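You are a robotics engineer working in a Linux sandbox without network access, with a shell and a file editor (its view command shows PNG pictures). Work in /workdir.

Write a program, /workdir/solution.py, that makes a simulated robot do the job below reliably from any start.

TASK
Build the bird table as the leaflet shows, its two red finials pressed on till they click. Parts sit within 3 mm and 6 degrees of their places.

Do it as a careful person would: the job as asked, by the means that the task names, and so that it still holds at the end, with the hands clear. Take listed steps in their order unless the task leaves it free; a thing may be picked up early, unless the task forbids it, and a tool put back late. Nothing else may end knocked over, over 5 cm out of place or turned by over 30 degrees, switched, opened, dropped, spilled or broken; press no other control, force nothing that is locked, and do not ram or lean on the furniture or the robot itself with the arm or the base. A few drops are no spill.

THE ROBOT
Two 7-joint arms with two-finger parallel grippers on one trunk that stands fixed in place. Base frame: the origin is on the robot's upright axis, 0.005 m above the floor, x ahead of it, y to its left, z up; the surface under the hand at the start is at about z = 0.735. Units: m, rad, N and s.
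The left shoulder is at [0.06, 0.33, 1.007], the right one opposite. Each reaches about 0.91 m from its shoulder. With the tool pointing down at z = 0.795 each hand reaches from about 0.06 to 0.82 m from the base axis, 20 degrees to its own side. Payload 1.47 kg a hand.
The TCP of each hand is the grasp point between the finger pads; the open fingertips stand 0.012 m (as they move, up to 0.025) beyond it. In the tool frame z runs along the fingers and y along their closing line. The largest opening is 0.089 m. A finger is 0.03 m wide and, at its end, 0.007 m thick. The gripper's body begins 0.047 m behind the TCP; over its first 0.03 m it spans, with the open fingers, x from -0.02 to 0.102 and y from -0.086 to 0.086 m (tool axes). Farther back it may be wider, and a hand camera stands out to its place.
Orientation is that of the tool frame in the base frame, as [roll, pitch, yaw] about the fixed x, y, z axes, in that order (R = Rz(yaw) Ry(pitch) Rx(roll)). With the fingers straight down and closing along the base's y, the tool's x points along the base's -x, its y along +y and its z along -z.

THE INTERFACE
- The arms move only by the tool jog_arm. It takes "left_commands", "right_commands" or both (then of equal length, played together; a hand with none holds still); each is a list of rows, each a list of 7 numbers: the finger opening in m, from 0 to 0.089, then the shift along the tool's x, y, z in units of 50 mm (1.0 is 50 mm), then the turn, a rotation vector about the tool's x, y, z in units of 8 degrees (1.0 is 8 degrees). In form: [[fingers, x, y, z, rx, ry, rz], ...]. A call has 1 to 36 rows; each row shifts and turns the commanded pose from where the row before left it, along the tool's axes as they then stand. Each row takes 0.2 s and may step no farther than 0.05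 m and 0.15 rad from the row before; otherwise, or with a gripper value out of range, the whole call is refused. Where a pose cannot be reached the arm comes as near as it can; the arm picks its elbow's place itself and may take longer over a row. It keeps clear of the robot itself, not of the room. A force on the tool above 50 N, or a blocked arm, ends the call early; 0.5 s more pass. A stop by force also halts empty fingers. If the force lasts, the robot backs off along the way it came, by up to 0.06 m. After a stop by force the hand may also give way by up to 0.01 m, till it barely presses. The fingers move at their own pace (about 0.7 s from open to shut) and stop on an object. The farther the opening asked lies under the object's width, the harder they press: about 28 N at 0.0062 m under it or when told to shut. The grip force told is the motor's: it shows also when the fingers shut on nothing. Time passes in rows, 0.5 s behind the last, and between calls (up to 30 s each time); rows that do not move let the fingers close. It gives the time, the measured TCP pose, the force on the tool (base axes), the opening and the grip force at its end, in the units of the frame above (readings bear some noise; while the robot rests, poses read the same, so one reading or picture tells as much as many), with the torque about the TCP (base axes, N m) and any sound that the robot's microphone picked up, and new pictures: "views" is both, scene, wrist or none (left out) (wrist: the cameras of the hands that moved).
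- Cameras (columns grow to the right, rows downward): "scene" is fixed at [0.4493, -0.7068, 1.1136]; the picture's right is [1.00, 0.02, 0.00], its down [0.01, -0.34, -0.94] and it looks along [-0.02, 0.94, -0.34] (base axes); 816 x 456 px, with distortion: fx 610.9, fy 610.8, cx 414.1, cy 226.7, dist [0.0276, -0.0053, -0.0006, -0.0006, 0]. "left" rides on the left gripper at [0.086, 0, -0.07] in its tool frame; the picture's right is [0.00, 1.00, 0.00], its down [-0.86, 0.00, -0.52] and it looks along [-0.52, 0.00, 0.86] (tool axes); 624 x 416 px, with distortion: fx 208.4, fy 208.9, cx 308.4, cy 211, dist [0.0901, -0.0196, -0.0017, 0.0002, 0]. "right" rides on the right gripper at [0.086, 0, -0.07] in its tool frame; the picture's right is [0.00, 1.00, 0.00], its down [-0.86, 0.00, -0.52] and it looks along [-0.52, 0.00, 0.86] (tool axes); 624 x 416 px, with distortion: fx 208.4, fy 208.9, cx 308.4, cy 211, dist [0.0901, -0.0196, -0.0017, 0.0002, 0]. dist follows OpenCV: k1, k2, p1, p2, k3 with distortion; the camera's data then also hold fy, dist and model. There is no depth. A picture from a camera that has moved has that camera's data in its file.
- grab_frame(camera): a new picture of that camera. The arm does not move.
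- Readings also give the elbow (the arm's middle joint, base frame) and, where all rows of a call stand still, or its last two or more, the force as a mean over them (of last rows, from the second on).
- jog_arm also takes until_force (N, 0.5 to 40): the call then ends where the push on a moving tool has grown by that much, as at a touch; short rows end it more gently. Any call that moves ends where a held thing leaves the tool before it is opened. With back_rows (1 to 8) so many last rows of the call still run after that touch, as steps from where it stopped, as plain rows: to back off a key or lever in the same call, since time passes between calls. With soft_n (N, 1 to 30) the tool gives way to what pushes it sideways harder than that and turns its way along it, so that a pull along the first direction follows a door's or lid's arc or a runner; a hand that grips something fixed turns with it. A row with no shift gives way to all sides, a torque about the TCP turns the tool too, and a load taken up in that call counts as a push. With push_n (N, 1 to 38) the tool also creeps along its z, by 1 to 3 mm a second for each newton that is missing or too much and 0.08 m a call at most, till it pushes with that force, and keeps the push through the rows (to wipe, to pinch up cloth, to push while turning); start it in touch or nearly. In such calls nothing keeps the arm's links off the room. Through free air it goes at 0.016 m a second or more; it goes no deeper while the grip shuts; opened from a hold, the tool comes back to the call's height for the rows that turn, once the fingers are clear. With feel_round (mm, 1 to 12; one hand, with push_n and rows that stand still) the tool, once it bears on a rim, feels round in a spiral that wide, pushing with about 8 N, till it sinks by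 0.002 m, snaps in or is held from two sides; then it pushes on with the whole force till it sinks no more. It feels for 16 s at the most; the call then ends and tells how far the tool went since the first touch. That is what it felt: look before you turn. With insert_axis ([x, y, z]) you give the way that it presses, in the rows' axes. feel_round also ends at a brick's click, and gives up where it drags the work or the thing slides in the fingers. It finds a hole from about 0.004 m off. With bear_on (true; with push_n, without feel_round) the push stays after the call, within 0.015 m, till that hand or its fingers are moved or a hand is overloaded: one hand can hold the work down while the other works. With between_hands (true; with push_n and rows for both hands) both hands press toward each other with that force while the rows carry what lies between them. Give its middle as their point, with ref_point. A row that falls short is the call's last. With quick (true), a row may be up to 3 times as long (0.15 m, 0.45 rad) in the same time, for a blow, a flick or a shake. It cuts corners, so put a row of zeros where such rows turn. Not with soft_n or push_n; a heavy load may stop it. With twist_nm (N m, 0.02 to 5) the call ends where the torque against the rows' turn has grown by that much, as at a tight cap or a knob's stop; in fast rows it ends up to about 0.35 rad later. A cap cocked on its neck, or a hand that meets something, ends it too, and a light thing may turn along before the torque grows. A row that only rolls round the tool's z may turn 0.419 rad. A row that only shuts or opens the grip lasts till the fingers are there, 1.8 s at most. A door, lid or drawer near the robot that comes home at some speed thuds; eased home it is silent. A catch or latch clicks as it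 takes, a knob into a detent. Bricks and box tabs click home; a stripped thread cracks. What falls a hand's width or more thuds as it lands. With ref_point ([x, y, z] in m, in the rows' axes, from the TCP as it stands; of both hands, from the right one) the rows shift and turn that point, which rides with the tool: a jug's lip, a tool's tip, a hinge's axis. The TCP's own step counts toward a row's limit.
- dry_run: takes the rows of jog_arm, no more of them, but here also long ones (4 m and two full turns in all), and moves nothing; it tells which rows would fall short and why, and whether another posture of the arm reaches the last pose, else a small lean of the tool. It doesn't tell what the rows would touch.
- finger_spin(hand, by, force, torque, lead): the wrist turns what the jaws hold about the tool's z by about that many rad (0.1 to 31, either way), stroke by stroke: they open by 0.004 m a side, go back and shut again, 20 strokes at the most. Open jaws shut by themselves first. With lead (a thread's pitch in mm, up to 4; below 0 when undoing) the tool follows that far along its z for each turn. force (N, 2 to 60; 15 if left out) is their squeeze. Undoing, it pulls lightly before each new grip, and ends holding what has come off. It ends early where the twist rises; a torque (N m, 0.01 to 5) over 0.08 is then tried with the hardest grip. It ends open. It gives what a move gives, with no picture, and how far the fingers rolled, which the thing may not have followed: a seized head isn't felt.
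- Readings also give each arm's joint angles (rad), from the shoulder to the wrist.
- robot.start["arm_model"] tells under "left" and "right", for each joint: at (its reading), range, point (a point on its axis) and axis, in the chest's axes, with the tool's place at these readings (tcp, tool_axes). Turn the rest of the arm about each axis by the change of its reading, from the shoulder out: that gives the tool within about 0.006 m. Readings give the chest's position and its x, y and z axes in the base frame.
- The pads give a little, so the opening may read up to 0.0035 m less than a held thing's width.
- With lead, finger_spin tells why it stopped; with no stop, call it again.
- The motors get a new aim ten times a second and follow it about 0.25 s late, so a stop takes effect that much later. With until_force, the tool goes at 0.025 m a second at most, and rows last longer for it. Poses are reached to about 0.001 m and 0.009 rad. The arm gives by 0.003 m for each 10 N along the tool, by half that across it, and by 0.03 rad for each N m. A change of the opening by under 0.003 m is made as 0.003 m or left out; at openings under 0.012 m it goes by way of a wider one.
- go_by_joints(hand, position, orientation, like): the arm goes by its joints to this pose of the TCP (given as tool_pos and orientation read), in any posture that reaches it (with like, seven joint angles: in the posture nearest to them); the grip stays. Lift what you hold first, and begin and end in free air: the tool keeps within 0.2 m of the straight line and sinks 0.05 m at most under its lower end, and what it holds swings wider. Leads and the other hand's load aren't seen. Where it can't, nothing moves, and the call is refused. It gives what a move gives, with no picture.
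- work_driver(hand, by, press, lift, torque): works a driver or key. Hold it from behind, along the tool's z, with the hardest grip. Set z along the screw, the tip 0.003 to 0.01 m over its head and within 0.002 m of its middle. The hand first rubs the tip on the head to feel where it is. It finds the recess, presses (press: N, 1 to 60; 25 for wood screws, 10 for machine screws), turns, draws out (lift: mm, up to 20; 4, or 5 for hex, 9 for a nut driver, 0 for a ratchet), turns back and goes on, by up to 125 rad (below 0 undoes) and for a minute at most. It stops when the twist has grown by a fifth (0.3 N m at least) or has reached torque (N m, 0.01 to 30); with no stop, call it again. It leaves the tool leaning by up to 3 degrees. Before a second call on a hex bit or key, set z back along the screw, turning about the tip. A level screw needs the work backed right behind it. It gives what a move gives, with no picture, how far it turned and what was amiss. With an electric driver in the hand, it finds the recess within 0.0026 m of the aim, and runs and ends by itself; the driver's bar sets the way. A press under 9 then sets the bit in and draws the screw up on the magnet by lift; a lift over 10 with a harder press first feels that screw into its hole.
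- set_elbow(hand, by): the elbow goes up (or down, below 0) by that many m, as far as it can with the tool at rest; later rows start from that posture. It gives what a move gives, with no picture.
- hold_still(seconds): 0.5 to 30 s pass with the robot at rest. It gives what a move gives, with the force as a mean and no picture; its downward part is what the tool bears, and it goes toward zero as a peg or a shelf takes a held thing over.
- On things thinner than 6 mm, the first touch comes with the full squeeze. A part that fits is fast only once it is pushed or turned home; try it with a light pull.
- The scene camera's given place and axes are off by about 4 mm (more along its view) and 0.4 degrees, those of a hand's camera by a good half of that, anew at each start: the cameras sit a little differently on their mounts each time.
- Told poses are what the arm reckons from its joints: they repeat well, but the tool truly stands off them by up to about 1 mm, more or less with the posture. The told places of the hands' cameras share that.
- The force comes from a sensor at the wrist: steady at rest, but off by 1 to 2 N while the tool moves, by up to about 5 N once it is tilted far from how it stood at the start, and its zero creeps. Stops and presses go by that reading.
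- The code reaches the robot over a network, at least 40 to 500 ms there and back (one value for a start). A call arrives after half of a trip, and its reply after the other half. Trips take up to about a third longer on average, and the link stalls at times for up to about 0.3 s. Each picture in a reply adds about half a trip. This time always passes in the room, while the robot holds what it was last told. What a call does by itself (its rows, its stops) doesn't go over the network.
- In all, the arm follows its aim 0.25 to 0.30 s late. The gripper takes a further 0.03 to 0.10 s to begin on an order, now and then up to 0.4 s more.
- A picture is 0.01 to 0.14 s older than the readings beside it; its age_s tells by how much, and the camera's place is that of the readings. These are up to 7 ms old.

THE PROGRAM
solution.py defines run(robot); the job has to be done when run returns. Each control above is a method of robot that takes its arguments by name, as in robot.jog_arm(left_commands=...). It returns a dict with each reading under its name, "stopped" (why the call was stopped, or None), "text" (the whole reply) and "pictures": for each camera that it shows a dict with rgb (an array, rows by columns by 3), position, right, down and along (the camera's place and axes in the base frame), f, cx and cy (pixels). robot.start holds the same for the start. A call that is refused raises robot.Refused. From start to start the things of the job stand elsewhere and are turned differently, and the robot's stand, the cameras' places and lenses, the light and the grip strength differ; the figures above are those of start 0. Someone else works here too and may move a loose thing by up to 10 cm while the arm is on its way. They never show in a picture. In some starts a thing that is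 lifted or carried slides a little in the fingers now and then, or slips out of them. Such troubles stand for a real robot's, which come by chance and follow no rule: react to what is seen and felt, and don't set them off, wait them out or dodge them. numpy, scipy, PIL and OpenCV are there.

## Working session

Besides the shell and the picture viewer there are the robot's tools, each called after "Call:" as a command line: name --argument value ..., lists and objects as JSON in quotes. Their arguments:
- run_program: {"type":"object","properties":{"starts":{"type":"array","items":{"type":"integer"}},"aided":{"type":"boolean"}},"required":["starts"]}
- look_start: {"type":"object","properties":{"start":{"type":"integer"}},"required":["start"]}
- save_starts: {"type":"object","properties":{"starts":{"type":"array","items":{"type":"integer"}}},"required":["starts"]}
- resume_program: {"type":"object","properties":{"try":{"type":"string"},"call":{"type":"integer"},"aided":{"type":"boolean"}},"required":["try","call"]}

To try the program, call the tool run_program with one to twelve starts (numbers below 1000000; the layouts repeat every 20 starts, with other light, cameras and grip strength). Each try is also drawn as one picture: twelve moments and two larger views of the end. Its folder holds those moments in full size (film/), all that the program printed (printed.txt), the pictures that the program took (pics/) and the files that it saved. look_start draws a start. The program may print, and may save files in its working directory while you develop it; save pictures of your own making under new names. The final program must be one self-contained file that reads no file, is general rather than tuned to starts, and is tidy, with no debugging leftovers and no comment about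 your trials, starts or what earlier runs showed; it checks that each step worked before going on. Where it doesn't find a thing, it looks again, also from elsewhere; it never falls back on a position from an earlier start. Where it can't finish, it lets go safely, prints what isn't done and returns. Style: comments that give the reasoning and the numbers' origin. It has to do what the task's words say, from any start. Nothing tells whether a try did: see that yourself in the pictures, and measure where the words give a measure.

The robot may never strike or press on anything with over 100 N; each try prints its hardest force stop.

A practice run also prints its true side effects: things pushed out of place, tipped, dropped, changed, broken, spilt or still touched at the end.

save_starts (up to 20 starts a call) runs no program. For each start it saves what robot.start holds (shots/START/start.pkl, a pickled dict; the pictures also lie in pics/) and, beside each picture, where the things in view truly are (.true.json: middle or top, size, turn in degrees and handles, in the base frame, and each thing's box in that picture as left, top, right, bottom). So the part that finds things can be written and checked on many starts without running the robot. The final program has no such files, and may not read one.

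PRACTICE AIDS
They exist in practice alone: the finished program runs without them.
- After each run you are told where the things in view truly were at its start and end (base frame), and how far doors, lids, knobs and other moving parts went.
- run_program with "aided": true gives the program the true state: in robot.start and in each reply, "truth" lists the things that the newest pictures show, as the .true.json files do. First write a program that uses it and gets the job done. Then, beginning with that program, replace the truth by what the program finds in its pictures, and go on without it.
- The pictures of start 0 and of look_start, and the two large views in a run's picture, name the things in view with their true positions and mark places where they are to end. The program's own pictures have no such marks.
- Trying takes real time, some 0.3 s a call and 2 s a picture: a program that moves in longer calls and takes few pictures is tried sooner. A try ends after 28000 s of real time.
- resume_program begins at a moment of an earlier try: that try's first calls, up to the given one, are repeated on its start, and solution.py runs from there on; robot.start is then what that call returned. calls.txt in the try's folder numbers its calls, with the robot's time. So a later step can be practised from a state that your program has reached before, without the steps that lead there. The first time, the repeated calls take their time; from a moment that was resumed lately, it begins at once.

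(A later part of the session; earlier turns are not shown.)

```bash
cd /workdir; python3 -c "
import json,pickle,numpy as np
for s in range(20):
    d=pickle.load(open(f'shots/{s}/start.pkl','rb'))
    T={}
    for c in ['scene','left','right']:
        for t in json.load(open(f'shots/{s}/pics/000_{c}.true.json'))['things']:
            T[(t['name'],tuple(t['centre']))]=t
    f=[t for t in T.values() if 'floor' in t['name']][0]
    P=d['pictures']
    print(s,len(T),'floor',f['centre'],f['yaw'],'L',np.round(d['left_tool_pos'],2),'R',np.round(d['right_tool_pos'],2),'cam',P['scene']['position'].round(2),P['scene']['f'],P['left']['f'],P['right']['f'],P['left']['rgb'].shape[:2],P['scene']['rgb'].shape[:2],P['left']['dist'][:2],P['left']['model'])
    if s in (1,13):
        for t in T.values(): print('    ',t['name'],t['centre'],t['yaw'],t['tilt'])
"
```

```text
0 16 floor [0.481, 0.227, 0.744] -39.0 L [0.43 0.44 1.  ] R [0.46 0.   0.99] cam [ 0.45 -0.71  1.11] 610.9 208.4 208.4 (416, 624) (456, 816) [ 0.0901 -0.0196] radial
1 16 floor [0.489, 0.17, 0.757] 120.0 L [0.39 0.25 1.1 ] R [ 0.45 -0.12  1.02] cam [ 0.44 -0.74  1.21] 610.9 208.4 208.4 (416, 624) (456, 816) [ 0.0901 -0.0196] radial
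     bird table floor [0.489, 0.17, 0.757] 120.0 0
     long rim slat [0.398, -0.089, 0.774] -77.0 0
     short rim slat [0.43, -0.222, 0.774] -77.0 0
     long rim slat [0.44, -0.079, 0.774] -77.0 0
     short rim slat [0.472, -0.212, 0.774] -77.0 0
     blue seed dish [0.547, -0.235, 0.772] -77.0 0
     apple peg [0.621, -0.233, 0.796] -77.0 0
     turned post [0.351, 0.3, 0.825] -75.0 0
     turned post [0.419, 0.318, 0.825] -75.0 0
     turned post [0.486, 0.336, 0.825] -75.0 0
     turned post [0.554, 0.355, 0.825] -75.0 0
     wall plate beam [0.588, -0.077, 0.767] -77.0 0
     bird table gable [0.486, -0.078, 0.781] 13.0 0
     green roof panel [0.289, 0.527, 0.769] -83.0 0
     wall plate beam [0.646, -0.078, 0.767] 98.0 0
     bird table gable [0.535, -0.067, 0.781] 13.0 0
2 16 floor [0.54, 0.213, 0.741] -84.0 L [0.45 0.38 1.05] R [ 0.45 -0.08  0.99] cam [0.32 1.13 1.08] 609.4 208.4 208.4 (416, 624) (456, 816) [ 0.0901 -0.0196] radial
3 16 floor [0.549, 0.126, 0.739] -171.0 L [0.48 0.24 0.98] R [ 0.45 -0.09  1.01] cam [0.4  1.06 1.22] 536.9 208.4 208.4 (416, 624) (456, 816) [ 0.0901 -0.0196] radial
4 16 floor [0.639, 0.059, 0.754] 143.0 L [0.37 0.12 1.08] R [ 0.61 -0.25  0.99] cam [0.72 1.06 1.12] 610.9 208.4 208.4 (416, 624) (456, 816) [ 0.0901 -0.0196] radial
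5 16 floor [0.624, 0.32, 0.754] -9.0 L [0.43 0.5  0.99] R [ 0.44 -0.47  1.  ] cam [0.31 1.25 1.12] 586.0 208.4 208.4 (416, 624) (456, 816) [ 0.0901 -0.0196] radial
6 16 floor [0.555, 0.181, 0.755] 21.0 L [0.48 0.31 1.06] R [ 0.46 -0.04  1.03] cam [-0.1   0.98  1.14] 610.9 208.4 208.4 (416, 624) (456, 816) [ 0.0901 -0.0196] radial
7 16 floor [0.537, 0.089, 0.749] -165.0 L [0.47 0.22 0.99] R [ 0.44 -0.15  1.07] cam [ 0.22 -0.83  1.25] 569.5 208.4 208.4 (416, 624) (456, 816) [ 0.0901 -0.0196] radial
8 16 floor [0.655, 0.054, 0.742] 19.0 L [0.43 0.18 1.03] R [ 0.41 -0.22  1.05] cam [0.07 0.92 1.14] 610.9 208.4 208.4 (416, 624) (456, 816) [ 0.0901 -0.0196] radial
9 16 floor [0.616, 0.059, 0.75] 30.0 L [0.36 0.16 1.09] R [ 0.42 -0.19  1.04] cam [0.11 0.97 1.2 ] 610.9 208.4 208.4 (416, 624) (456, 816) [ 0.0901 -0.0196] radial
10 16 floor [0.657, 0.235, 0.74] -172.0 L [0.38 0.26 1.06] R [ 0.46 -0.07  1.02] cam [0.23 1.09 1.31] 581.2 208.4 208.4 (416, 624) (456, 816) [ 0.0901 -0.0196] radial
11 16 floor [0.599, 0.115, 0.758] 85.0 L [0.43 0.17 1.02] R [ 0.44 -0.13  1.05] cam [-0.11  0.86  1.09] 610.9 208.4 208.4 (416, 624) (456, 816) [ 0.0901 -0.0196] radial
12 16 floor [0.573, 0.257, 0.752] 78.0 L [0.38 0.33 1.06] R [ 0.46 -0.06  0.99] cam [ 0.22 -0.69  1.19] 610.9 208.4 208.4 (416, 624) (456, 816) [ 0.0901 -0.0196] radial
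13 16 floor [0.576, 0.302, 0.739] 8.0 L [0.4  0.39 1.06] R [0.46 0.   1.04] cam [-0.22  1.03  1.27] 610.9 208.4 208.4 (416, 624) (456, 816) [ 0.0901 -0.0196] radial
     bird table floor [0.576, 0.302, 0.739] 8.0 0
     long rim slat [0.369, 0.04, 0.756] -79.0 0
     short rim slat [0.413, -0.099, 0.756] 107.0 0
     long rim slat [0.411, 0.049, 0.756] -79.0 0
     short rim slat [0.437, -0.086, 0.756] -79.0 0
     blue seed dish [0.519, -0.097, 0.754] -48.0 0
     apple peg [0.585, -0.113, 0.778] -79.0 0
     turned post [0.34, 0.434, 0.807] -76.0 0
     turned post [0.408, 0.452, 0.807] -76.0 0
     turned post [0.476, 0.469, 0.807] -76.0 0
     turned post [0.544, 0.486, 0.807] -76.0 0
     wall plate beam [0.558, 0.045, 0.749] -79.0 0
     bird table gable [0.457, 0.047, 0.763] 11.0 0
     green roof panel [0.299, 0.596, 0.751] 101.0 0
     wall plate beam [0.607, 0.054, 0.749] -79.0 0
     bird table gable [0.506, 0.057, 0.763] 11.0 0
14 16 floor [0.592, -0.011, 0.75] 31.0 L [0.44 0.14 1.04] R [ 0.41 -0.21  1.08] cam [0.18 1.27 1.23] 610.9 208.4 208.4 (416, 624) (456, 816) [ 0.0901 -0.0196] radial
15 16 floor [0.51, 0.325, 0.751] -171.0 L [0.44 0.47 0.99] R [0.46 0.08 1.  ] cam [-0.16  1.08  1.31] 610.9 208.4 208.4 (416, 624) (456, 816) [ 0.0901 -0.0196] radial
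16 16 floor [0.514, 0.201, 0.741] 37.0 L [0.46 0.41 1.03] R [ 0.46 -0.06  1.  ] cam [ 0.1  -0.71  1.16] 610.9 208.4 208.4 (416, 624) (456, 816) [ 0.0901 -0.0196] radial
17 16 floor [0.621, 0.077, 0.744] 166.0 L [0.44 0.25 1.07] R [ 0.44 -0.13  1.05] cam [ 0.14 -0.71  1.19] 610.1 208.4 208.4 (416, 624) (456, 816) [ 0.0901 -0.0196] radial
18 16 floor [0.516, 0.15, 0.753] 147.0 L [0.37 0.27 1.09] R [ 0.38 -0.08  1.09] cam [0.11 1.06 1.14] 610.9 208.4 208.4 (416, 624) (456, 816) [ 0.0901 -0.0196] radial
19 16 floor [0.643, 0.196, 0.739] 115.0 L [0.36 0.29 1.08] R [ 0.45 -0.1   1.  ] cam [ 0.23 -0.77  1.08] 610.9 208.4 208.4 (416, 624) (456, 816) [ 0.0901 -0.0196] radial
```

View /workdir/runs/002_start13/pics/000_left.png

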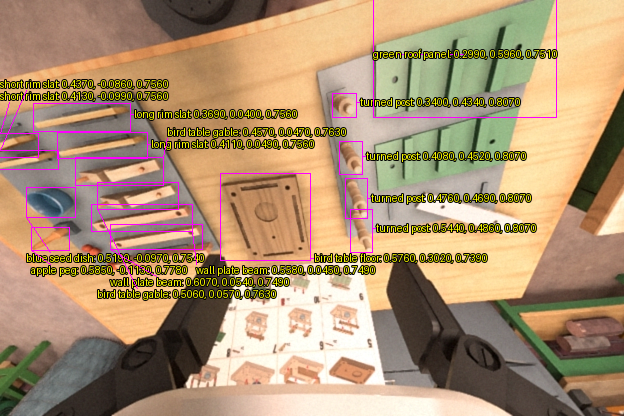

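```bash
mkdir -p /workdir/dev; cd /workdir/dev; cat > base0.py <<'EOF'
import numpy as np, cv2, pickle
from scipy.spatial.transform import Rotation as Rot
def Rz(a):
    c,s=np.cos(a),np.sin(a); return np.array([[c,-s,0],[s,c,0],[0,0,1.]])
def Ry(a):
    c,s=np.cos(a),np.sin(a); return np.array([[c,0,s],[0,1,0],[-s,0,c]])
def Rx(a):
    c,s=np.cos(a),np.sin(a); return np.array([[1,0,0],[0,c,-s],[0,s,c]])
DOWN=np.diag([-1.,1,-1])
rad=np.radians
class Arm:
    def __init__(s,robot,side):
        s.r=robot; s.side=side; s.take(robot.start); s.cp=s.p.copy(); s.cR=s.R.copy(); s.g=0.089
    def take(s,o):
        s.o=o; s.p=np.array(o[s.side+'_tool_pos']); s.R=Rot.from_euler('xyz',o[s.side+'_orientation']).as_matrix()
    def rows(s,p,R,g=None,step=0.045,turn=0.14):
        if g is not None: s.g=g
        p=np.array(p,float)
        rv=Rot.from_matrix(s.cR.T@R).as_rotvec()
        n=max(1,int(np.ceil(max(np.linalg.norm(p-s.cp)/step,np.linalg.norm(rv)/turn))))
        out=[];d=(p-s.cp)/n;Rc=s.cR
        for i in range(n):
            out.append([s.g,*(Rc.T@d/0.05),*(rv/n/rad(8))]); Rc=Rc@Rot.from_rotvec(rv/n).as_matrix()
        return [[float(x) for x in r] for r in out]
    def go(s,p,R,g=None,step=0.045,turn=0.14,**k):
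        rows=s.rows(p,R,g,step,turn)
        for i in range(0,len(rows),36):
            o=s.r.jog_arm(**{s.side+'_commands':rows[i:i+36]},**k); s.take(o)
        s.cp=np.array(p,float); s.cR=R
        e=s.p-s.cp
        print(s.side,'t',o['clock'],'go',np.round(p,3),'err mm',np.round(e*1e3,1),'deg',np.degrees(Rot.from_matrix(s.R@R.T).as_rotvec()).round(2),o['stopped'],o[s.side+'_joint angles'])
        if o['stopped']: print(o['text'])
        return o
def pix2ray(c,uv):
    K=np.array([[c['f'],0,c['cx']],[0,c['fy'],c['cy']],[0,0,1]])
    n=cv2.undistortPoints(np.array(uv,float).reshape(-1,1,2),K,np.array(c['dist'],float)).reshape(-1,2)
    return n[:,:1]*np.array(c['right'])+n[:,1:]*np.array(c['down'])+np.array(c['along'])
def onz(c,uv,z):
    r=pix2ray(c,uv); p=np.array(c['position']); return p+r*((z-p[2])/r[:,2:])
def tri(obs):
    A=np.zeros((3,3));b=np.zeros(3)
    for c,uv in obs:
        r=pix2ray(c,uv)[0]; r/=np.linalg.norm(r); M=np.eye(3)-np.outer(r,r); A+=M; b+=M@np.array(c['position'])
    return np.linalg.solve(A,b)
EOF
python3 -c "
from base0 import *
P=pickle.load(open('../shots/0/start.pkl','rb'))['pictures']
print(onz(P['scene'],[(555,222),(692,337)],0.735))
print(onz(P['right'],[(286,286),(497,259)],0.735))
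c=P['scene'];a,b=onz(c,[(555,222),(692,337)],0.735)
u=(b-a)/np.linalg.norm(b-a); r=pix2ray(c,(649,74))[0]; t=((a-c['position'])@u)/(r@u); print(c['position']+t*r)
print(onz(P['scene'],[(580,376),(637,395),(613,364),(548,287),(328,441),(672,411),(327,294)],0.746))
print(onz(P['left'],[(350,215),(490,183),(410,140)],0.756))
"
```

```text
[[ 0.6955414   0.38480399  0.735     ]
 [ 0.77677354 -0.04068938  0.735     ]]
[[ 0.78018238 -0.04989387  0.735     ]
 [ 0.69013357  0.38193198  0.735     ]]
[0.84514131 0.41336453 1.00285178]
[[ 0.61554098 -0.14505667  0.746     ]
 [ 0.66474328 -0.17762486  0.746     ]
 [ 0.65716645 -0.12093439  0.746     ]
 [ 0.62332888  0.07497893  0.746     ]
 [ 0.36386131 -0.25286429  0.746     ]
 [ 0.68995825 -0.20286962  0.746     ]
 [ 0.31711323  0.04731636  0.746     ]]
[[0.54693219 0.50933597 0.756     ]
 [0.48771471 0.71993824 0.756     ]
 [0.41912287 0.58141232 0.756     ]]
```

```bash
cd /workdir/dev; cat > ex1.py <<'EOF'
CAM=np.array([0.086,0,-0.07])
def run(robot):
    L=Arm(robot,'left');R=Arm(robot,'right')
    def snap(a):
        o=robot.grab_frame(camera=a.side)
        if 'truth' in o: print('truth',len(o['truth']), str(o['truth'])[:300])
    A=np.array([0.693,0.383,0.735]);B=np.array([0.778,-0.045,0.735]);C=np.array([0.845,0.413,1.003])
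    u=B-A;v=C-A;n=np.cross(v,u);n/=np.linalg.norm(n)
    if n[2]<0:n=-n
    Rl=Rz(rad(11))@Ry(rad(-29))@DOWN
    home={a.side:a.p.copy() for a in (L,R)}
    for a,us in ((L,(0.25,)),(R,(0.75,))):
        for fv in (0.95,0.7,0.42):
            for fu in us:
                cam=A+fu*u+fv*v+0.155*n
                a.go(cam-Rl@CAM,Rl); snap(a)
        a.go(home[a.side],DOWN)
    L.go([0.35,0.55,1.05],DOWN)
    def views(a,pts,z,yaws,tilt=0):
        for (x,y) in pts:
            for yw in yaws:
                Rv=Rz(rad(yw))@Ry(rad(tilt))@DOWN
                a.go([x,y,z],Rv); snap(a)
            yaws=yaws[::-1]
    views(R,[(0.481,0.227)],0.86,[-60,0,60,120])
    views(R,[(0.481,0.227)],0.81,[141,51,-39,-100])
    R.go([0.47,0,0.9],DOWN)
    views(R,[(0.40,-0.06),(0.47,-0.02),(0.60,-0.02),(0.62,-0.15),(0.50,-0.17)],0.85,[-81,9,99])
    R.go([0.40,-0.25,1.0],DOWN)
    L.go([0.35,0.58,0.95],DOWN)
    views(L,[(0.36,0.56),(0.50,0.60)],0.91,[-73,17,107])
    L.go([0.50,0.60,0.91],Rz(rad(17))@DOWN)
    views(L,[(0.52,0.615),(0.42,0.58),(0.32,0.55)],0.81,[17,-30])
    L.go([0.35,0.58,0.95],DOWN)
EOF
cat base0.py ex1.py > ../solution.py
```

```text
(no output)
```

Call:
run_program --starts '[0]' --aided true

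```text
start 0: the program ran to its end; ended at 124 s after 90 calls; force stops 0; side effects: none; picture: runs/003_start0/film.png
truly, at the start (base frame, m): bird table floor middle [0.481, 0.227, 0.744], turned -39.0 degrees; long rim slat middle [0.353, -0.03, 0.761], turned -81.0 degrees; short rim slat middle [0.375, -0.166, 0.761], turned -81.0 degrees; long rim slat middle [0.396, -0.024, 0.761], turned -81.0 degrees; short rim slat middle [0.446, -0.126, 0.761], turned -169.0 degrees; blue seed dish middle [0.502, -0.183, 0.76], turned 20.0 degrees; apple peg middle [0.564, -0.192, 0.783], turned -81.0 degrees; turned post middle [0.34, 0.386, 0.812], turned -73.0 degrees; turned post middle [0.407, 0.406, 0.812], turned -73.0 degrees; turned post middle [0.474, 0.426, 0.812], turned -73.0 degrees; turned post middle [0.541, 0.447, 0.812], turned -73.0 degrees; wall plate beam middle [0.543, -0.033, 0.754], turned -81.0 degrees; bird table gable middle [0.442, -0.026, 0.768], turned 9.0 degrees; green roof panel middle [0.302, 0.541, 0.756], turned -73.0 degrees; wall plate beam middle [0.592, -0.025, 0.754], turned -81.0 degrees; bird table gable middle [0.491, -0.019, 0.768], turned 9.0 degrees
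truly, at the end (base frame, m): bird table floor middle [0.481, 0.227, 0.744], turned -39.0 degrees; long rim slat middle [0.353, -0.03, 0.761], turned -81.0 degrees; short rim slat middle [0.375, -0.166, 0.761], turned -81.0 degrees; long rim slat middle [0.396, -0.024, 0.761], turned -81.0 degrees; short rim slat middle [0.446, -0.126, 0.761], turned -169.0 degrees; blue seed dish middle [0.502, -0.183, 0.76], turned 20.0 degrees; apple peg middle [0.564, -0.192, 0.783], turned -81.0 degrees; turned post middle [0.34, 0.386, 0.812], turned -73.0 degrees; turned post middle [0.407, 0.406, 0.812], turned -73.0 degrees; turned post middle [0.474, 0.426, 0.812], turned -73.0 degrees; turned post middle [0.541, 0.447, 0.812], turned -73.0 degrees; wall plate beam middle [0.543, -0.033, 0.754], turned -81.0 degrees; bird table gable middle [0.442, -0.026, 0.768], turned 9.0 degrees; green roof panel middle [0.302, 0.541, 0.756], turned -73.0 degrees; wall plate beam middle [0.592, -0.025, 0.754], turned -81.0 degrees; bird table gable middle [0.491, -0.019, 0.768], turned 9.0 degrees
, 0.776]}, {'name':
left t 113.7 go [0.52  0.615 0.81 ] err mm [-133.9  -53.7    0.3] deg [-2.000e-02  2.000e-02 -3.294e+01] None [-2.353, -0.311, 1.763, 2.471, 0.503, 0.672, 1.058]
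truth 16 [{'name': 'bird table floor', 'centre': [0.481, 0.227, 0.744], 'size': [0.2, 0.15, 0.018], 'yaw': -39.0, 'tilt': 0, 'foot_top_z': [0.735, 0.753]}, {'name': 'long rim slat', 'centre': [0.353, -0.03, 0.761], 'size': [0.124, 0.008, 0.03], 'yaw': -81.0, 'tilt': 0, 'foot_top_z': [0.746, 0.776]}, {'name':
left t 115.6 go [0.42 0.58 0.81] err mm [-136.6    5.3    0.3] deg [-2.000e-02  2.000e-02 -3.294e+01] None [-2.0, -0.326, 1.213, 2.681, 0.522, 0.646, 0.808]
truth 16 [{'name': 'bird table floor', 'centre': [0.481, 0.227, 0.744], 'size': [0.2, 0.15, 0.018], 'yaw': -39.0, 'tilt': 0, 'foot_top_z': [0.735, 0.753]}, {'name': 'long rim slat', 'centre': [0.353, -0.03, 0.761], 'size': [0.124, 0.008, 0.03], 'yaw': -81.0, 'tilt': 0, 'foot_top_z': [0.746, 0.776]}, {'name':
left t 117.9 go [0.42 0.58 0.81] err mm [-136.7    5.4    0. ] deg [ 3.000e-02  0.000e+00 -3.256e+01] None [-2.122, -0.457, 1.346, 2.662, 0.709, 0.723, 1.496]
truth 16 [{'name': 'bird table floor', 'centre': [0.481, 0.227, 0.744], 'size': [0.2, 0.15, 0.018], 'yaw': -39.0, 'tilt': 0, 'foot_top_z': [0.735, 0.753]}, {'name': 'long rim slat', 'centre': [0.353, -0.03, 0.761], 'size': [0.124, 0.008, 0.03], 'yaw': -81.0, 'tilt': 0, 'foot_top_z': [0.746, 0.776]}, {'name':
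left t 119.7 go [0.32 0.55 0.81] err mm [-137.4   64.5    0.5] deg [  0.04  -0.12 -32.68] None [-2.18, -0.45, 1.115, 2.766, 0.656, 0.696, 1.225]
truth 16 [{'name': 'bird table floor', 'centre': [0.481, 0.227, 0.744], 'size': [0.2, 0.15, 0.018], 'yaw': -39.0, 'tilt': 0, 'foot_top_z': [0.735, 0.753]}, {'name': 'long rim slat', 'centre': [0.353, -0.03, 0.761], 'size': [0.124, 0.008, 0.03], 'yaw': -81.0, 'tilt': 0, 'foot_top_z': [0.746, 0.776]}, {'name':
left t 122.0 go [0.32 0.55 0.81] err mm [-136.9   64.7    0.5] deg [ 2.0e-02  1.5e-01 -3.3e+01] None [-2.032, -0.36, 0.951, 2.78, 0.499, 0.637, 0.517]
truth 16 [{'name': 'bird table floor', 'centre': [0.481, 0.227, 0.744], 'size': [0.2, 0.15, 0.018], 'yaw': -39.0, 'tilt': 0, 'foot_top_z': [0.735, 0.753]}, {'name': 'long rim slat', 'centre': [0.353, -0.03, 0.761], 'size': [0.124, 0.008, 0.03], 'yaw': -81.0, 'tilt': 0, 'foot_top_z': [0.746, 0.776]}, {'name':
left t 123.9 go [0.35 0.58 0.95] err mm [-126.3   43.3    0.7] deg [ 3.400e-01  2.000e-02 -3.258e+01] None [-2.042, -0.7, 0.845, 2.489, 0.541, 1.21, 1.037]
```

```bash
cd /workdir/runs/003_start0; ls . pics | head -30; grep -v '^truth' printed.txt | cut -c1-190; head -5 calls.txt | cut -c1-300
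```

```text
.:
calls.txt
film
film.png
pics
printed.txt
solution.py

pics:
000_left.json
000_left.png
000_right.json
000_right.png
000_scene.json
000_scene.png
002_left.json
002_left.png
005_left.json
005_left.png
007_left.json
007_left.png
011_right.json
011_right.png
013_right.json
013_right.png
016_right.json
016_right.png
021_right.json
021_right.png
023_right.json
left t 4.8 go [0.834 0.299 1.048] err mm [ 0.1 -0.1  0.1] deg [-0.11  0.16  0.22] None [-2.613, -1.187, 1.574, 0.773, 1.339, 1.337, 3.056]
left t 6.5 go [0.796 0.292 0.981] err mm [0.2 0.  0.7] deg [-0.2   0.09  0.16] None [-2.299, -1.257, 1.539, 1.271, 1.41, 1.203, 2.871]
left t 8.8 go [0.754 0.283 0.906] err mm [-0.1 -0.3  0.4] deg [-0.11  0.16  0.22] None [-2.098, -1.314, 1.6, 1.585, 1.499, 1.066, 2.756]
left t 11.6 go [0.432 0.435 1.003] err mm [-0.1  0.  -0.1] deg [-0.03 -0.4   0.21] None [-1.819, -1.023, 1.059, 2.176, 0.846, 1.614, 2.128]
right t 13.8 go [0.877 0.085 1.048] err mm [-176.2  -35.9  -23. ] deg [-1.22 11.94 -4.69] None [0.543, 1.045, 0.168, 0.367, -0.279, 1.47, -2.648]
right t 15.8 go [0.839 0.078 0.981] err mm [-190.6  -33.9  -13.7] deg [-1.34 12.04 -4.8 ] None [0.325, 0.641, 0.414, 1.274, -0.447, 1.042, -2.431]
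right t 17.2 go [0.796 0.069 0.906] err mm [-205.7  -31.9   -2.5] deg [-1.32 11.92 -4.8 ] None [0.297, 0.51, 0.415, 1.662, -0.485, 0.798, -2.302]
right t 20.1 go [0.463 0.002 0.994] err mm [-184.1   -2.1   67.2] deg [-1.08 11.98 -4.61] None [0.251, -0.204, 0.572, 1.932, 0.253, 1.539, -2.283]
left t 21.6 go [0.35 0.55 1.05] err mm [-0.3  0.3  0.6] deg [-0.09 -0.11  0.03] None [-2.002, -0.846, 0.916, 2.136, 0.639, 1.602, 1.874]
right t 25.1 go [0.481 0.227 0.86 ] err mm [-194.9   -5.8   60.8] deg [-0.99 11.85 -4.72] None [0.658, 0.63, 0.632, 1.419, -0.171, 1.279, -0.745]
right t 28.6 go [0.481 0.227 0.86 ] err mm [-194.9   -5.9   59.8] deg [-1.16 12.15 -4.82] None [0.541, 0.703, 0.824, 1.405, -0.307, 1.311, -1.714]
right t 31.3 go [0.481 0.227 0.86 ] err mm [-194.9   -6.1   59.6] deg [-1.16 12.04 -4.71] None [0.438, 0.798, 1.014, 1.396, -0.464, 1.353, -2.676]
right t 33.6 go [0.481 0.227 0.86 ] err mm [-194.4   -6.3   60. ] deg [ -2.99  12.05 -22.88] None [0.389, 1.574, 2.005, 1.319, -1.457, 1.965, -3.061]
right t 34.9 go [0.481 0.227 0.81 ] err mm [-195.5   -6.3  108.1] deg [ -5.37  11.29 -43.37] None [0.424, 1.641, 2.093, 1.319, -1.55, 2.035, -3.061]
right t 38.4 go [0.481 0.227 0.81 ] err mm [-195.5   -6.3  107.8] deg [ -5.09  11.48 -43.64] None [0.41, 1.627, 2.068, 1.326, -1.525, 2.011, -1.487]
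right t 41.9 go [0.481 0.227 0.81 ] err mm [-195.3   -6.2  107.7] deg [ -5.36  11.3  -43.51] None [0.419, 1.63, 2.077, 1.318, -1.534, 2.023, 0.082]
right t 44.6 go [0.481 0.227 0.81 ] err mm [-195.9   -6.3  108.2] deg [ -5.42  11.22 -43.64] None [0.415, 1.623, 2.068, 1.319, -1.525, 2.016, 1.148]
right t 46.7 go [0.47 0.   0.9 ] err mm [-228.6  171.8   56.7] deg [ -12.4     7.15 -111.85] None [0.321, 1.653, 2.152, 1.574, -1.428, 2.094, 0.787]
right t 47.6 go [ 0.4  -0.06  0.85] err mm [-160.8  236.9  104.6] deg [ -4.22  11.48 -35.29] None [0.326, 1.648, 2.14, 1.567, -1.428, 2.077, 0.857]
right t 50.1 go [ 0.4  -0.06  0.85] err mm [-160.6  236.7  105. ] deg [ -9.08   9.46 -81.69] None [0.342, 1.669, 2.166, 1.566, -1.452, 2.103, 0.101]
right t 51.4 go [ 0.4  -0.06  0.85] err mm [-160.6  236.7  104.9] deg [ -18.06    0.37 -171.11] None [0.342, 1.669, 2.166, 1.566, -1.452, 2.103, 0.101]
right t 52.7 go [ 0.47 -0.02  0.85] err mm [-230.6  196.7  104.9] deg [ -18.06    0.37 -171.11] None [0.342, 1.669, 2.166, 1.566, -1.452, 2.103, 0.101]
right t 56.3 go [ 0.47 -0.02  0.85] err mm [-230.6  196.6  104.6] deg [ -18.28    0.34 -170.96] None [0.314, 1.627, 2.117, 1.567, -1.405, 2.056, 1.665]
right t 59.8 go [ 0.47 -0.02  0.85] err mm [-230.6  196.5  104.7] deg [ -17.53    1.39 -161.98] None [0.278, 1.557, 2.042, 1.566, -1.328, 1.986, 3.061]
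right t 61.1 go [ 0.6  -0.02  0.85] err mm [-360.5  196.6  104.3] deg [ -17.73    1.49 -161.88] None [0.278, 1.559, 2.042, 1.566, -1.33, 1.986, 3.06]
right t 64.6 go [ 0.6  -0.02  0.85] err mm [-360.3  196.8  104.5] deg [ -17.1     1.66 -161.78] None [0.304, 1.607, 2.094, 1.567, -1.386, 2.037, 1.496]
right t 68.1 go [ 0.6  -0.02  0.85] err mm [-360.6  196.6  105. ] deg [ -18.09    0.27 -170.59] None [0.339, 1.66, 2.157, 1.564, -1.443, 2.096, 0.091]
right t 69.4 go [ 0.62 -0.15  0.85] err mm [-380.5  326.5  104.9] deg [ -18.09    0.27 -170.59] None [0.337, 1.66, 2.155, 1.564, -1.443, 2.096, 0.093]
right t 72.9 go [ 0.62 -0.15  0.85] err mm [-380.   326.6  104.7] deg [ -18.56    0.44 -170.89] None [0.305, 1.616, 2.103, 1.564, -1.389, 2.042, 1.658]
right t 76.4 go [ 0.62 -0.15  0.85] err mm [-380.1  326.6  104.8] deg [ -17.31    1.5  -162.23] None [0.26, 1.524, 2.009, 1.571, -1.299, 1.953, 3.058]
right t 78.1 go [ 0.5  -0.17  0.85] err mm [-153.4  399.8   80.2] deg [ -17.64    1.46 -162.07] None [0.454, 1.449, 1.908, 1.033, -1.41, 1.944, 2.693]
right t 81.6 go [ 0.5  -0.17  0.85] err mm [-152.8  399.9   80.4] deg [ -17.52    1.59 -162.09] None [0.456, 1.466, 1.937, 1.037, -1.438, 1.958, 1.124]
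right t 85.1 go [ 0.5  -0.17  0.85] err mm [-153.3  399.8   80.9] deg [ -17.43    1.86 -162.46] None [0.457, 1.484, 1.965, 1.045, -1.468, 1.97, -0.436]
right t 87.0 go [ 0.4  -0.25  1.  ] err mm [-30.1 504.2 -39.1] deg [ -9.73   9.27 -86.88] None [0.808, 1.299, 1.841, 0.393, -1.501, 2.002, -0.326]
left t 88.4 go [0.35 0.58 0.95] err mm [-0.5 -0.2  0.1] deg [-0.21  0.11  0.09] None [-2.089, -0.808, 1.136, 2.316, 0.744, 1.328, 1.812]
left t 91.3 go [0.36 0.56 0.91] err mm [-0.4 -0.5  0.2] deg [-0.17  0.16 -0.09] None [-1.848, -0.548, 1.11, 2.426, 0.564, 1.059, 0.759]
left t 95.0 go [0.36 0.56 0.91] err mm [ 0.  -0.3 -0.3] deg [ 0.05  0.14 -0.01] None [-2.072, -0.874, 1.227, 2.391, 0.853, 1.274, 2.103]
left t 97.9 go [0.36 0.56 0.91] err mm [ 0.  -0.3  0.4] deg [ -0.     0.21 -32.6 ] None [-2.107, -0.946, 1.232, 2.382, 0.904, 1.33, 3.067]
left t 99.2 go [0.5  0.6  0.91] err mm [-139.   -40.     0.5] deg [ -0.     0.21 -32.71] None [-2.108, -0.944, 1.234, 2.379, 0.904, 1.33, 3.068]
left t 102.7 go [0.5  0.6  0.91] err mm [-138.7  -41.1    0.5] deg [ -0.09   0.12 -32.96] None [-1.915, -0.621, 1.159, 2.416, 0.641, 1.1, 1.698]
left t 106.2 go [0.5  0.6  0.91] err mm [-138.7  -40.8    0.3] deg [  0.12   0.09 -33.03] None [-1.607, -0.38, 0.915, 2.443, 0.363, 0.97, 0.351]
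left t 109.8 go [0.5  0.6  0.91] err mm [-1.391e+02 -4.110e+01  1.000e-01] deg [ -0.04   0.12 -32.62] None [-1.909, -0.614, 1.155, 2.419, 0.634, 1.094, 1.71]
left t 111.1 go [0.52  0.615 0.81 ] err mm [-134.3  -54.2    0.4] deg [ -0.21   0.23 -32.68] None [-2.293, -0.492, 1.696, 2.447, 0.73, 0.777, 1.717]
left t 113.7 go [0.52  0.615 0.81 ] err mm [-133.9  -53.7    0.3] deg [-2.000e-02  2.000e-02 -3.294e+01] None [-2.353, -0.311, 1.763, 2.471, 0.503, 0.672, 1.058]
left t 115.6 go [0.42 0.58 0.81] err mm [-136.6    5.3    0.3] deg [-2.000e-02  2.000e-02 -3.294e+01] None [-2.0, -0.326, 1.213, 2.681, 0.522, 0.646, 0.808]
left t 117.9 go [0.42 0.58 0.81] err mm [-136.7    5.4    0. ] deg [ 3.000e-02  0.000e+00 -3.256e+01] None [-2.122, -0.457, 1.346, 2.662, 0.709, 0.723, 1.496]
left t 119.7 go [0.32 0.55 0.81] err mm [-137.4   64.5    0.5] deg [  0.04  -0.12 -32.68] None [-2.18, -0.45, 1.115, 2.766, 0.656, 0.696, 1.225]
left t 122.0 go [0.32 0.55 0.81] err mm [-136.9   64.7    0.5] deg [ 2.0e-02  1.5e-01 -3.3e+01] None [-2.032, -0.36, 0.951, 2.78, 0.499, 0.637, 0.517]
left t 123.9 go [0.35 0.58 0.95] err mm [-126.3   43.3    0.7] deg [ 3.400e-01  2.000e-02 -3.258e+01] None [-2.042, -0.7, 0.845, 2.489, 0.541, 1.21, 1.037]
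1 4.8 s jog_arm
2 5.0 s grab_frame
3 6.5 s jog_arm
4 6.7 s grab_frame
5 8.8 s jog_arm
```

```bash
cd /workdir/dev; cat > util.py <<'EOF'
import json,numpy as np,cv2,glob,os,pickle
def load(path):
    path=path.replace('.png','')
    c=json.load(open(path+'.json'))
    for k in ('position','right','down','along','dist'): c[k]=np.array(c[k],float)
    c['rgb']=cv2.imread(path+'.png')[:,:,::-1].copy(); c['name']=path
    return c
def proj(c,P):
    P=np.asarray(P,float); q=(P-c['position'])@np.array([c['right'],c['down'],c['along']]).T
    x=q[...,0]/q[...,2];y=q[...,1]/q[...,2];r=x*x+y*y;k1,k2,p1,p2,k3=c['dist']
    g=1+k1*r+k2*r*r+k3*r**3
    return np.stack([c['f']*(x*g+2*p1*x*y+p2*(r+2*x*x))+c['cx'],c['fy']*(y*g+p1*(r+2*y*y)+2*p2*x*y)+c['cy']],-1)
def save(n,im): cv2.imwrite('/workdir/tmp/'+n+'.png',np.ascontiguousarray(im[:,:,::-1]) if im.ndim==3 else im)
def sheet(ims,cols,scale=1):
    ims=[cv2.resize(i,None,fx=scale,fy=scale,interpolation=cv2.INTER_CUBIC if scale>1 else cv2.INTER_AREA) if scale!=1 else i for i in ims]
    h=max(i.shape[0] for i in ims);w=max(i.shape[1] for i in ims);rows=-(-len(ims)//cols)
    W=np.zeros((rows*h,cols*w,3),np.uint8)
    for k,i in enumerate(ims): W[(k//cols)*h:(k//cols)*h+i.shape[0],(k%cols)*w:(k%cols)*w+i.shape[1]]=i if i.ndim==3 else i[...,None]
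    return W
def label(im,t):
    im=np.ascontiguousarray(im).copy(); cv2.putText(im,str(t),(4,14),0,0.5,(0,0,0),3); cv2.putText(im,str(t),(4,14),0,0.5,(255,255,0),1); return im
EOF
python3 -c "
from util import *
A=np.array([0.693,0.383,0.735]);B=np.array([0.778,-0.045,0.735]);C=np.array([0.845,0.413,1.003])
out=[]
for n,(v0,v1) in (('002',(0.95,0.6)),('005',(0.65,0.3)),('007',(0.36,0.0))):
    c=load(f'../runs/003_start0/pics/{n}_left')
    u,v=np.meshgrid(np.linspace(0,0.8,1400),np.linspace(v0,v1,430))
    m=proj(c,A+u[...,None]*(B-A)+v[...,None]*(C-A)).astype(np.float32)
    out.append(cv2.remap(c['rgb'],m[...,0],m[...,1],cv2.INTER_CUBIC))
save('leaf',np.vstack(out))
"
```

```text
(no output)
```

View /workdir/tmp/leaf.png

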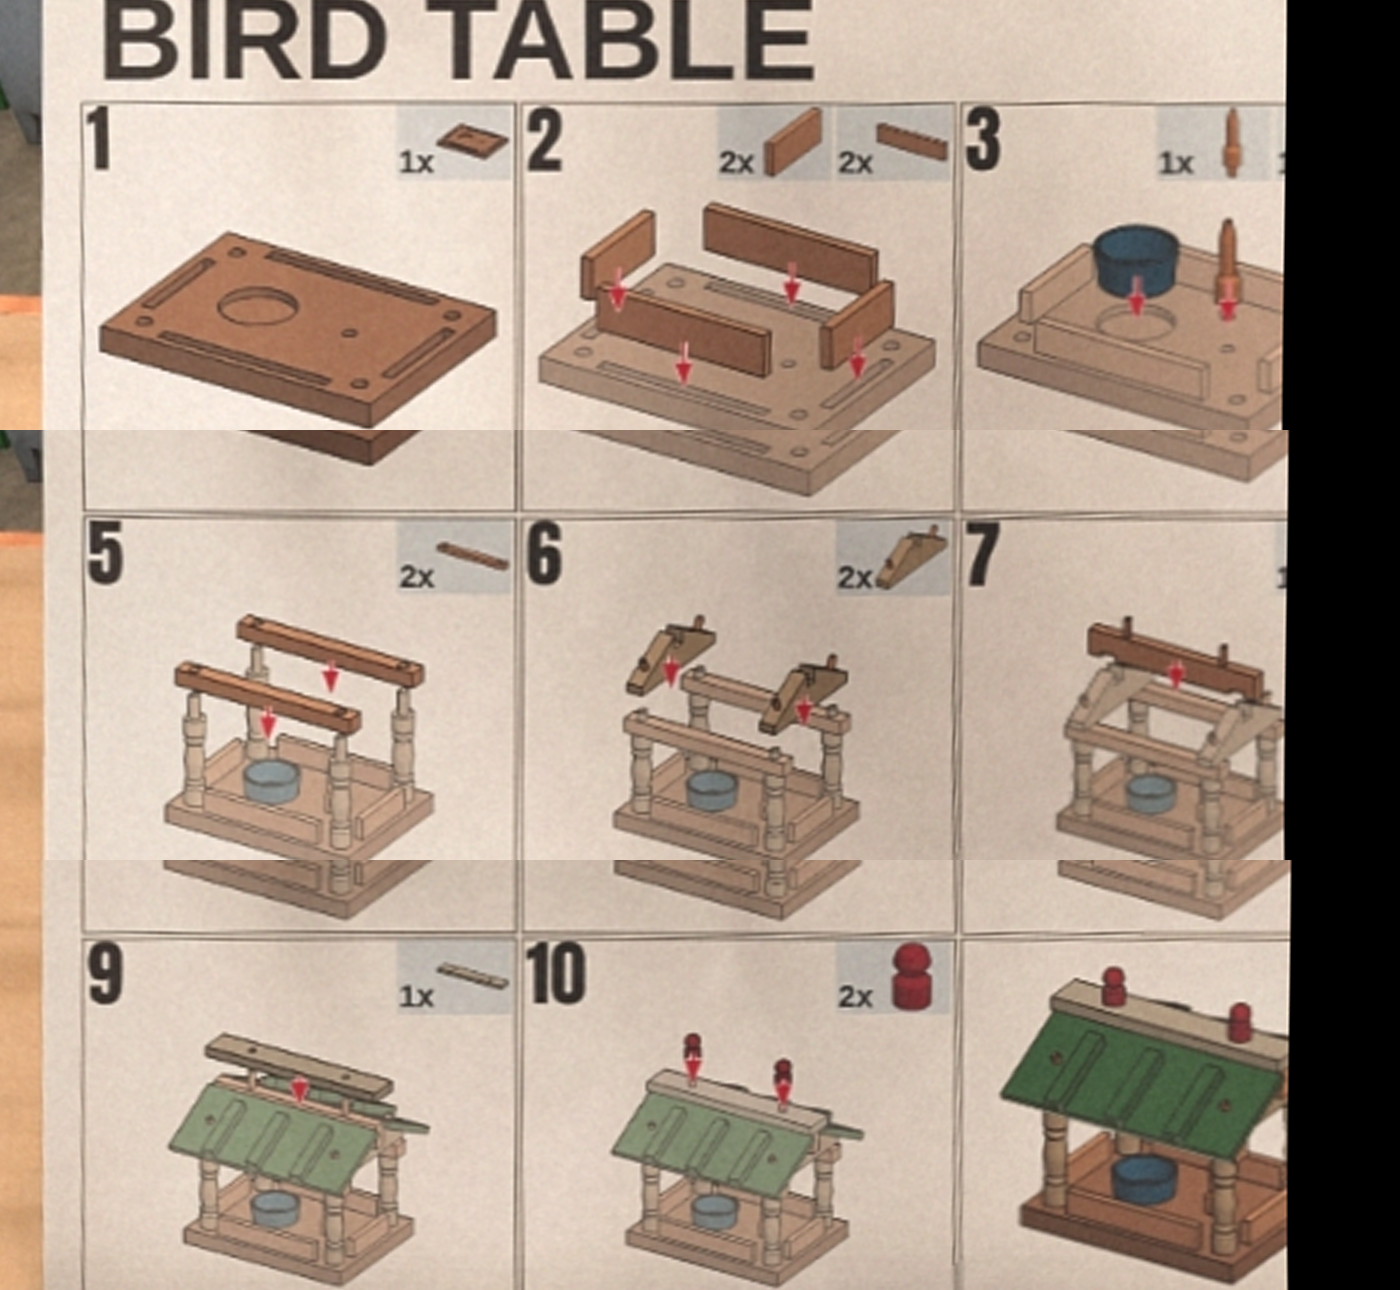

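```bash
cd /workdir/dev; cat > kin0.py <<'EOF'
def skew(v): return np.array([[0,-v[2],v[1]],[v[2],0,-v[0]],[-v[1],v[0],0.]])
def expm(v): return cv2.Rodrigues(np.asarray(v,float))[0]
def logm(R): return Rot.from_matrix(R).as_rotvec()
def wrap(a): return (a+np.pi)%(2*np.pi)-np.pi
class Kin:
    def __init__(s,start,side):
        m=start['arm_model'][side]; ch=np.array(start['chest position'])
        s.at=np.array(m['at']); s.rng=np.array(m['range']); s.pt=np.array(m['point'])+ch
        s.ax=np.array(m['axis']); s.ax/=np.linalg.norm(s.ax,axis=1)[:,None]; s.tcp=np.array(m['tcp'])+ch
        s.R0=Rot.from_euler('xyz',start[side+'_orientation']).as_matrix(); s.sg=np.sign(s.ax[0,2])
    def fk(s,q):
        R=np.eye(3);t=np.zeros(3);P=np.zeros((7,3));A=np.zeros((7,3))
        for i in range(7):
            P[i]=R@s.pt[i]+t;A[i]=R@s.ax[i]
            R=R@expm(s.ax[i]*(q[i]-s.at[i]));t=P[i]-R@s.pt[i]
        return R@s.tcp+t,R@s.R0,P,A
    def ik(s,p,R):
        w=p-0.15*R[:,2]-s.pt[0]; az=np.arctan2(w[1],w[0])
        q=np.array([s.sg*az,0.3,0,1.7,0,1.14,0.]); _,R1,_,_=s.fk(q)
        M=R1.T@R; q[6]=np.clip(s.sg*np.arctan2(M[1,0]-M[0,1],M[0,0]+M[1,1]),-2.9,2.9)
        W=np.array([0,0,1,0,0.5,0,0.1])*0.01
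        for i in range(60):
            p1,R1,P,A=s.fk(q); e=np.r_[p-p1,0.3*logm(R@R1.T)]
            J=np.vstack([np.cross(A,p1-P).T,0.3*A.T])
            k=1 if i<40 else 0
            dq=np.linalg.solve(J.T@J+np.diag(W*W*k+1e-4),J.T@e-k*W*W*q); dq*=min(1,0.4/abs(dq).max())
            q=np.clip(q+dq,s.rng[:,0]+0.1,s.rng[:,1]-0.1)
        return q,np.linalg.norm(e)
class Arm2(Arm):
    def __init__(s,robot,side):
        super().__init__(robot,side); s.k=Kin(robot.start,side)
    def jump(s,p,R):
        p=np.array(p,float); q,e=s.k.ik(p,R)
        try: o=s.r.go_by_joints(hand=s.side,position=p.tolist(),orientation=Rot.from_matrix(R).as_euler('xyz').tolist(),like=q.tolist())
        except s.r.Refused as x:
            print('refused',p,q.round(2),e,x); return None
        s.take(o); s.cp=p; s.cR=R
        print(s.side,'t',o['clock'],'jump',p.round(3),'err',((s.p-p)*1e3).round(1),np.degrees(logm(s.R@R.T)).round(2),o['stopped'],'dq',(np.array(o[s.side+'_joint angles'])-q).round(2),'q7',q[6].round(2))
        return o
    def go(s,*a,**k):
        o=super().go(*a,**k)
        if np.linalg.norm(s.p-s.cp)>0.003 or np.linalg.norm(logm(s.R@s.cR.T))>0.02: s.cp=s.p.copy(); s.cR=s.R.copy()
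        return o
    def grip(s,g):
        s.g=g; o=s.r.jog_arm(**{s.side+'_commands':[[g,0,0,0,0,0,0]]}); s.take(o)
        print('grip',g,o['clock'],o[s.side+'_gripper_width'],o[s.side+'_finger_force'],o[s.side+'_wrist_force']); return o
EOF
cat > ex2.py <<'EOF'
def run(robot):
    L=Arm2(robot,'left');R=Arm2(robot,'right')
    def snap(a): robot.grab_frame(camera=a.side)
    o=L.jump([0.25,0.62,1.05],DOWN); print(o['text']); print(o.keys())
    def views(a,pts,z,yaws,tilt=0,back=0):
        for (x,y) in pts:
            for yw in yaws:
                Rv=Rz(rad(yw))@Ry(rad(tilt))@DOWN
                if a.jump(np.array([x,y,z])+back*Rz(rad(yw))@[-1,0,0],Rv): snap(a)
            yaws=yaws[::-1]
    views(R,[(0.481,0.2)],0.95,[90])
    views(R,[(0.481,0.227)],0.82,[90,141,231,321,20])
    R.jump([0.47,0,0.9],DOWN)
    views(R,[(0.40,-0.06),(0.47,-0.02),(0.60,-0.02),(0.62,-0.15),(0.50,-0.17)],0.85,[-10,-81,189,99])
    R.jump([0.30,-0.35,1.0],Rz(np.pi)@DOWN)
    L.jump([0.35,0.58,0.95],DOWN)
    views(L,[(0.36,0.50),(0.50,0.55)],0.91,[10,-73,197,107])
    L.jump([0.50,0.60,0.93],Rz(rad(17))@DOWN)
    views(L,[(0.52,0.615),(0.42,0.58),(0.31,0.56)],0.82,[17,-73,-163])
    L.jump([0.35,0.58,0.97],DOWN)
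    # fingers at several openings
    R.jump([0.45,-0.47,1.0],Rz(np.pi/2)@DOWN)
    for g in (0.089,0.06,0.04,0.02,0.0):
        R.grip(g); snap(R); robot.grab_frame(camera='scene')
    R.jump([0.45,-0.30,0.9],Rz(np.pi/2)@DOWN); robot.grab_frame(camera='scene')
    R.grip(0.04); robot.grab_frame(camera='scene')
    R.jump([0.45,-0.30,0.9],Rz(np.pi)@DOWN); robot.grab_frame(camera='scene')
    R.grip(0.02)
    R.go([0.5,-0.32,0.78],Rz(np.pi)@DOWN)
    for st,uf in ((0.005,3),(0.002,3),(0.001,2),(0.001,1)):
        o=R.go([0.5,-0.32,0.748],Rz(np.pi)@DOWN,step=st,until_force=uf); print(o['text'][:600])
        o=robot.hold_still(seconds=1); print(o['right_tool_pos'],o['right_wrist_force'],o['right_moment'])
        R.go([0.5,-0.32,0.77],Rz(np.pi)@DOWN)
EOF
cat base0.py kin0.py ex2.py > ../solution.py
```

```text
(no output)
```

Call:
run_program --starts '[0]' --aided true

```text
start 0: the program ran to its end; ended at 178 s after 128 calls; force stops 0; side effects: none; picture: runs/004_start0/film.png
truly, at the start (base frame, m): bird table floor middle [0.481, 0.227, 0.744], turned -39.0 degrees; long rim slat middle [0.353, -0.03, 0.761], turned -81.0 degrees; short rim slat middle [0.375, -0.166, 0.761], turned -81.0 degrees; long rim slat middle [0.396, -0.024, 0.761], turned -81.0 degrees; short rim slat middle [0.446, -0.126, 0.761], turned -169.0 degrees; blue seed dish middle [0.502, -0.183, 0.76], turned 20.0 degrees; apple peg middle [0.564, -0.192, 0.783], turned -81.0 degrees; turned post middle [0.34, 0.386, 0.812], turned -73.0 degrees; turned post middle [0.407, 0.406, 0.812], turned -73.0 degrees; turned post middle [0.474, 0.426, 0.812], turned -73.0 degrees; turned post middle [0.541, 0.447, 0.812], turned -73.0 degrees; wall plate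 beam middle [0.543, -0.033, 0.754], turned -81.0 degrees; bird table gable middle [0.442, -0.026, 0.768], turned 9.0 degrees; green roof panel middle [0.302, 0.541, 0.756], turned -73.0 degrees; wall plate beam middle [0.592, -0.025, 0.754], turned -81.0 degrees; bird table gable middle [0.491, -0.019, 0.768], turned 9.0 degrees
truly, at the end (base frame, m): bird table floor middle [0.481, 0.227, 0.744], turned -39.0 degrees; long rim slat middle [0.353, -0.03, 0.761], turned -81.0 degrees; short rim slat middle [0.375, -0.166, 0.761], turned -81.0 degrees; long rim slat middle [0.396, -0.024, 0.761], turned -81.0 degrees; short rim slat middle [0.446, -0.126, 0.761], turned -169.0 degrees; blue seed dish middle [0.502, -0.183, 0.76], turned 20.0 degrees; apple peg middle [0.564, -0.192, 0.783], turned -81.0 degrees; turned post middle [0.34, 0.386, 0.812], turned -73.0 degrees; turned post middle [0.407, 0.406, 0.812], turned -73.0 degrees; bird table gable middle [0.442, -0.026, 0.768], turned 9.0 degrees; green roof panel middle [0.302, 0.541, 0.756], turned -73.0 degrees; wall plate beam middle [0.592, -0.025, 0.754], turned -81.0 degrees; green roof panel middle [0.418, 0.577, 0.756], turned -73.0 degrees; ridge beam middle [0.641, -0.021, 0.773], turned -81.0 degrees; red finial middle [0.611, -0.155, 0.755], turned -107.0 degrees; red finial middle [0.665, -0.176, 0.762], turned -81.0 degrees

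right_orientation: [-3.135, 0.0, 0.0]
right_wrist_force: [0.3, -0.5, 0.7]
right_moment: [0.08, 0.05, 0.0]
right_gripper_width: 0.0201
right_finger_force: 0.0
right_joint angles: [0.058, 0.29, -0.033, 2.36, 0.035, 0.492, -0.005]
right_elbow: 
[0.4998, -0.3199, 0.7609] [0.3, -0.5, 0.6] [0.09, 0.05, -0.01]
right t 172.5 go [ 0.5  -0.32  0.77] err mm [-0.8  0.2 -0.1] deg [-0.09  0.    0.  ] None [0.066, 0.264, -0.042, 2.361, 0.017, 0.517, 0.01]
right t 175.5 go [ 0.5   -0.32   0.748] err mm [-0.3  0.  12.6] deg [-0.09  0.    0.  ] stopped in row 11 (right hand): the force on the tool changed by as much as was asked; the commanded pose now lies on the row's line, as far along as the tool got [0.065, 0.29, -0.04, 2.361, 0.021, 0.492, 0.009]
clock: 175.5
left_tool_pos: [0.3495, 0.5796, 0.9701]
left_orientation: [-3.142, 0.002, 3.136]
left_wrist_force: [-0.3, 0.3, 0.3]
left_moment: [-0.03, -0.04, 0.0]
left_gripper_width: 0.0888
left_finger_force: 0.0
left_joint angles: [-0.731, -0.293, 0.017, 2.334, 0.007, 1.1, 2.419]
left_elbow: [0.0352, 0.3059, 1.303]
right_tool_pos: [0.4997, -0.32, 0.7606]
right_orientation: [3.14, 0.0, 0.0]
right_wrist_force: [0.3, -0.4, -0.1]
right_moment: [0.06, 0.04, 0.0]
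right_gripper_width: 0.0201
right_finger_force: 0.1
right_joint angles: [0.065, 0.29, -0.04, 2.361, 0.021, 0.492, 0.009]
right_elbow: [0.1939, -0.3231, 1.273]
right joints allow a turn about the tool's z of: [3.84, -3.84]
chest position: [-0.0001, -0.0001, 1.007]
chest axes: [[1.0, 0.0, 0.0], [0.0, 1.0, 0.0], [0.0, 0.0, 1.0]]
stopped in row 11 (right hand): the force on the tool changed by as much as was asked; the commanded pose now lies on the row's line, as far along as the tool got
clock: 175.5
left_tool_pos: [0.3495, 0.5796, 0.9701]
left_orientation: [-3.142, 0.002, 3.136]
left_wrist_force: [-0.3, 0.3, 0.3]
left_moment: [-0.03, -0.04, 0.0]
left_gripper_width: 0.0888
left_finger_force: 0.0
left_joint angles: [-0.731, -0.293, 0.017, 2.334, 0.007, 1.1, 2.419]
left_elbow: [0.0352, 0.3059, 1.303]
right_tool_pos: [0.4997, -0.32, 0.7606]
right_orientation: [3.14, 0.0, 0.0]
right_wrist_force: [0.3, -0.4, -0.1]
right_moment: [0.06, 0.04, 0.0]
right_gripper_width: 0.0201
right_finger_force: 0.1
right_joint angles: [0.065, 0.29, -0.04, 2.361, 0.021, 0.492, 0.009]
right_elbow: [0.1
[0.4997, -0.32, 0.7606] [0.3, -0.3, -0.2] [0.06, 0.05, 0.0]
right t 178.2 go [ 0.5  -0.32  0.77] err mm [-0.6  0.   0.1] deg [-0.09  0.    0.  ] None [0.066, 0.264, -0.04, 2.361, 0.017, 0.517, 0.012]
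```

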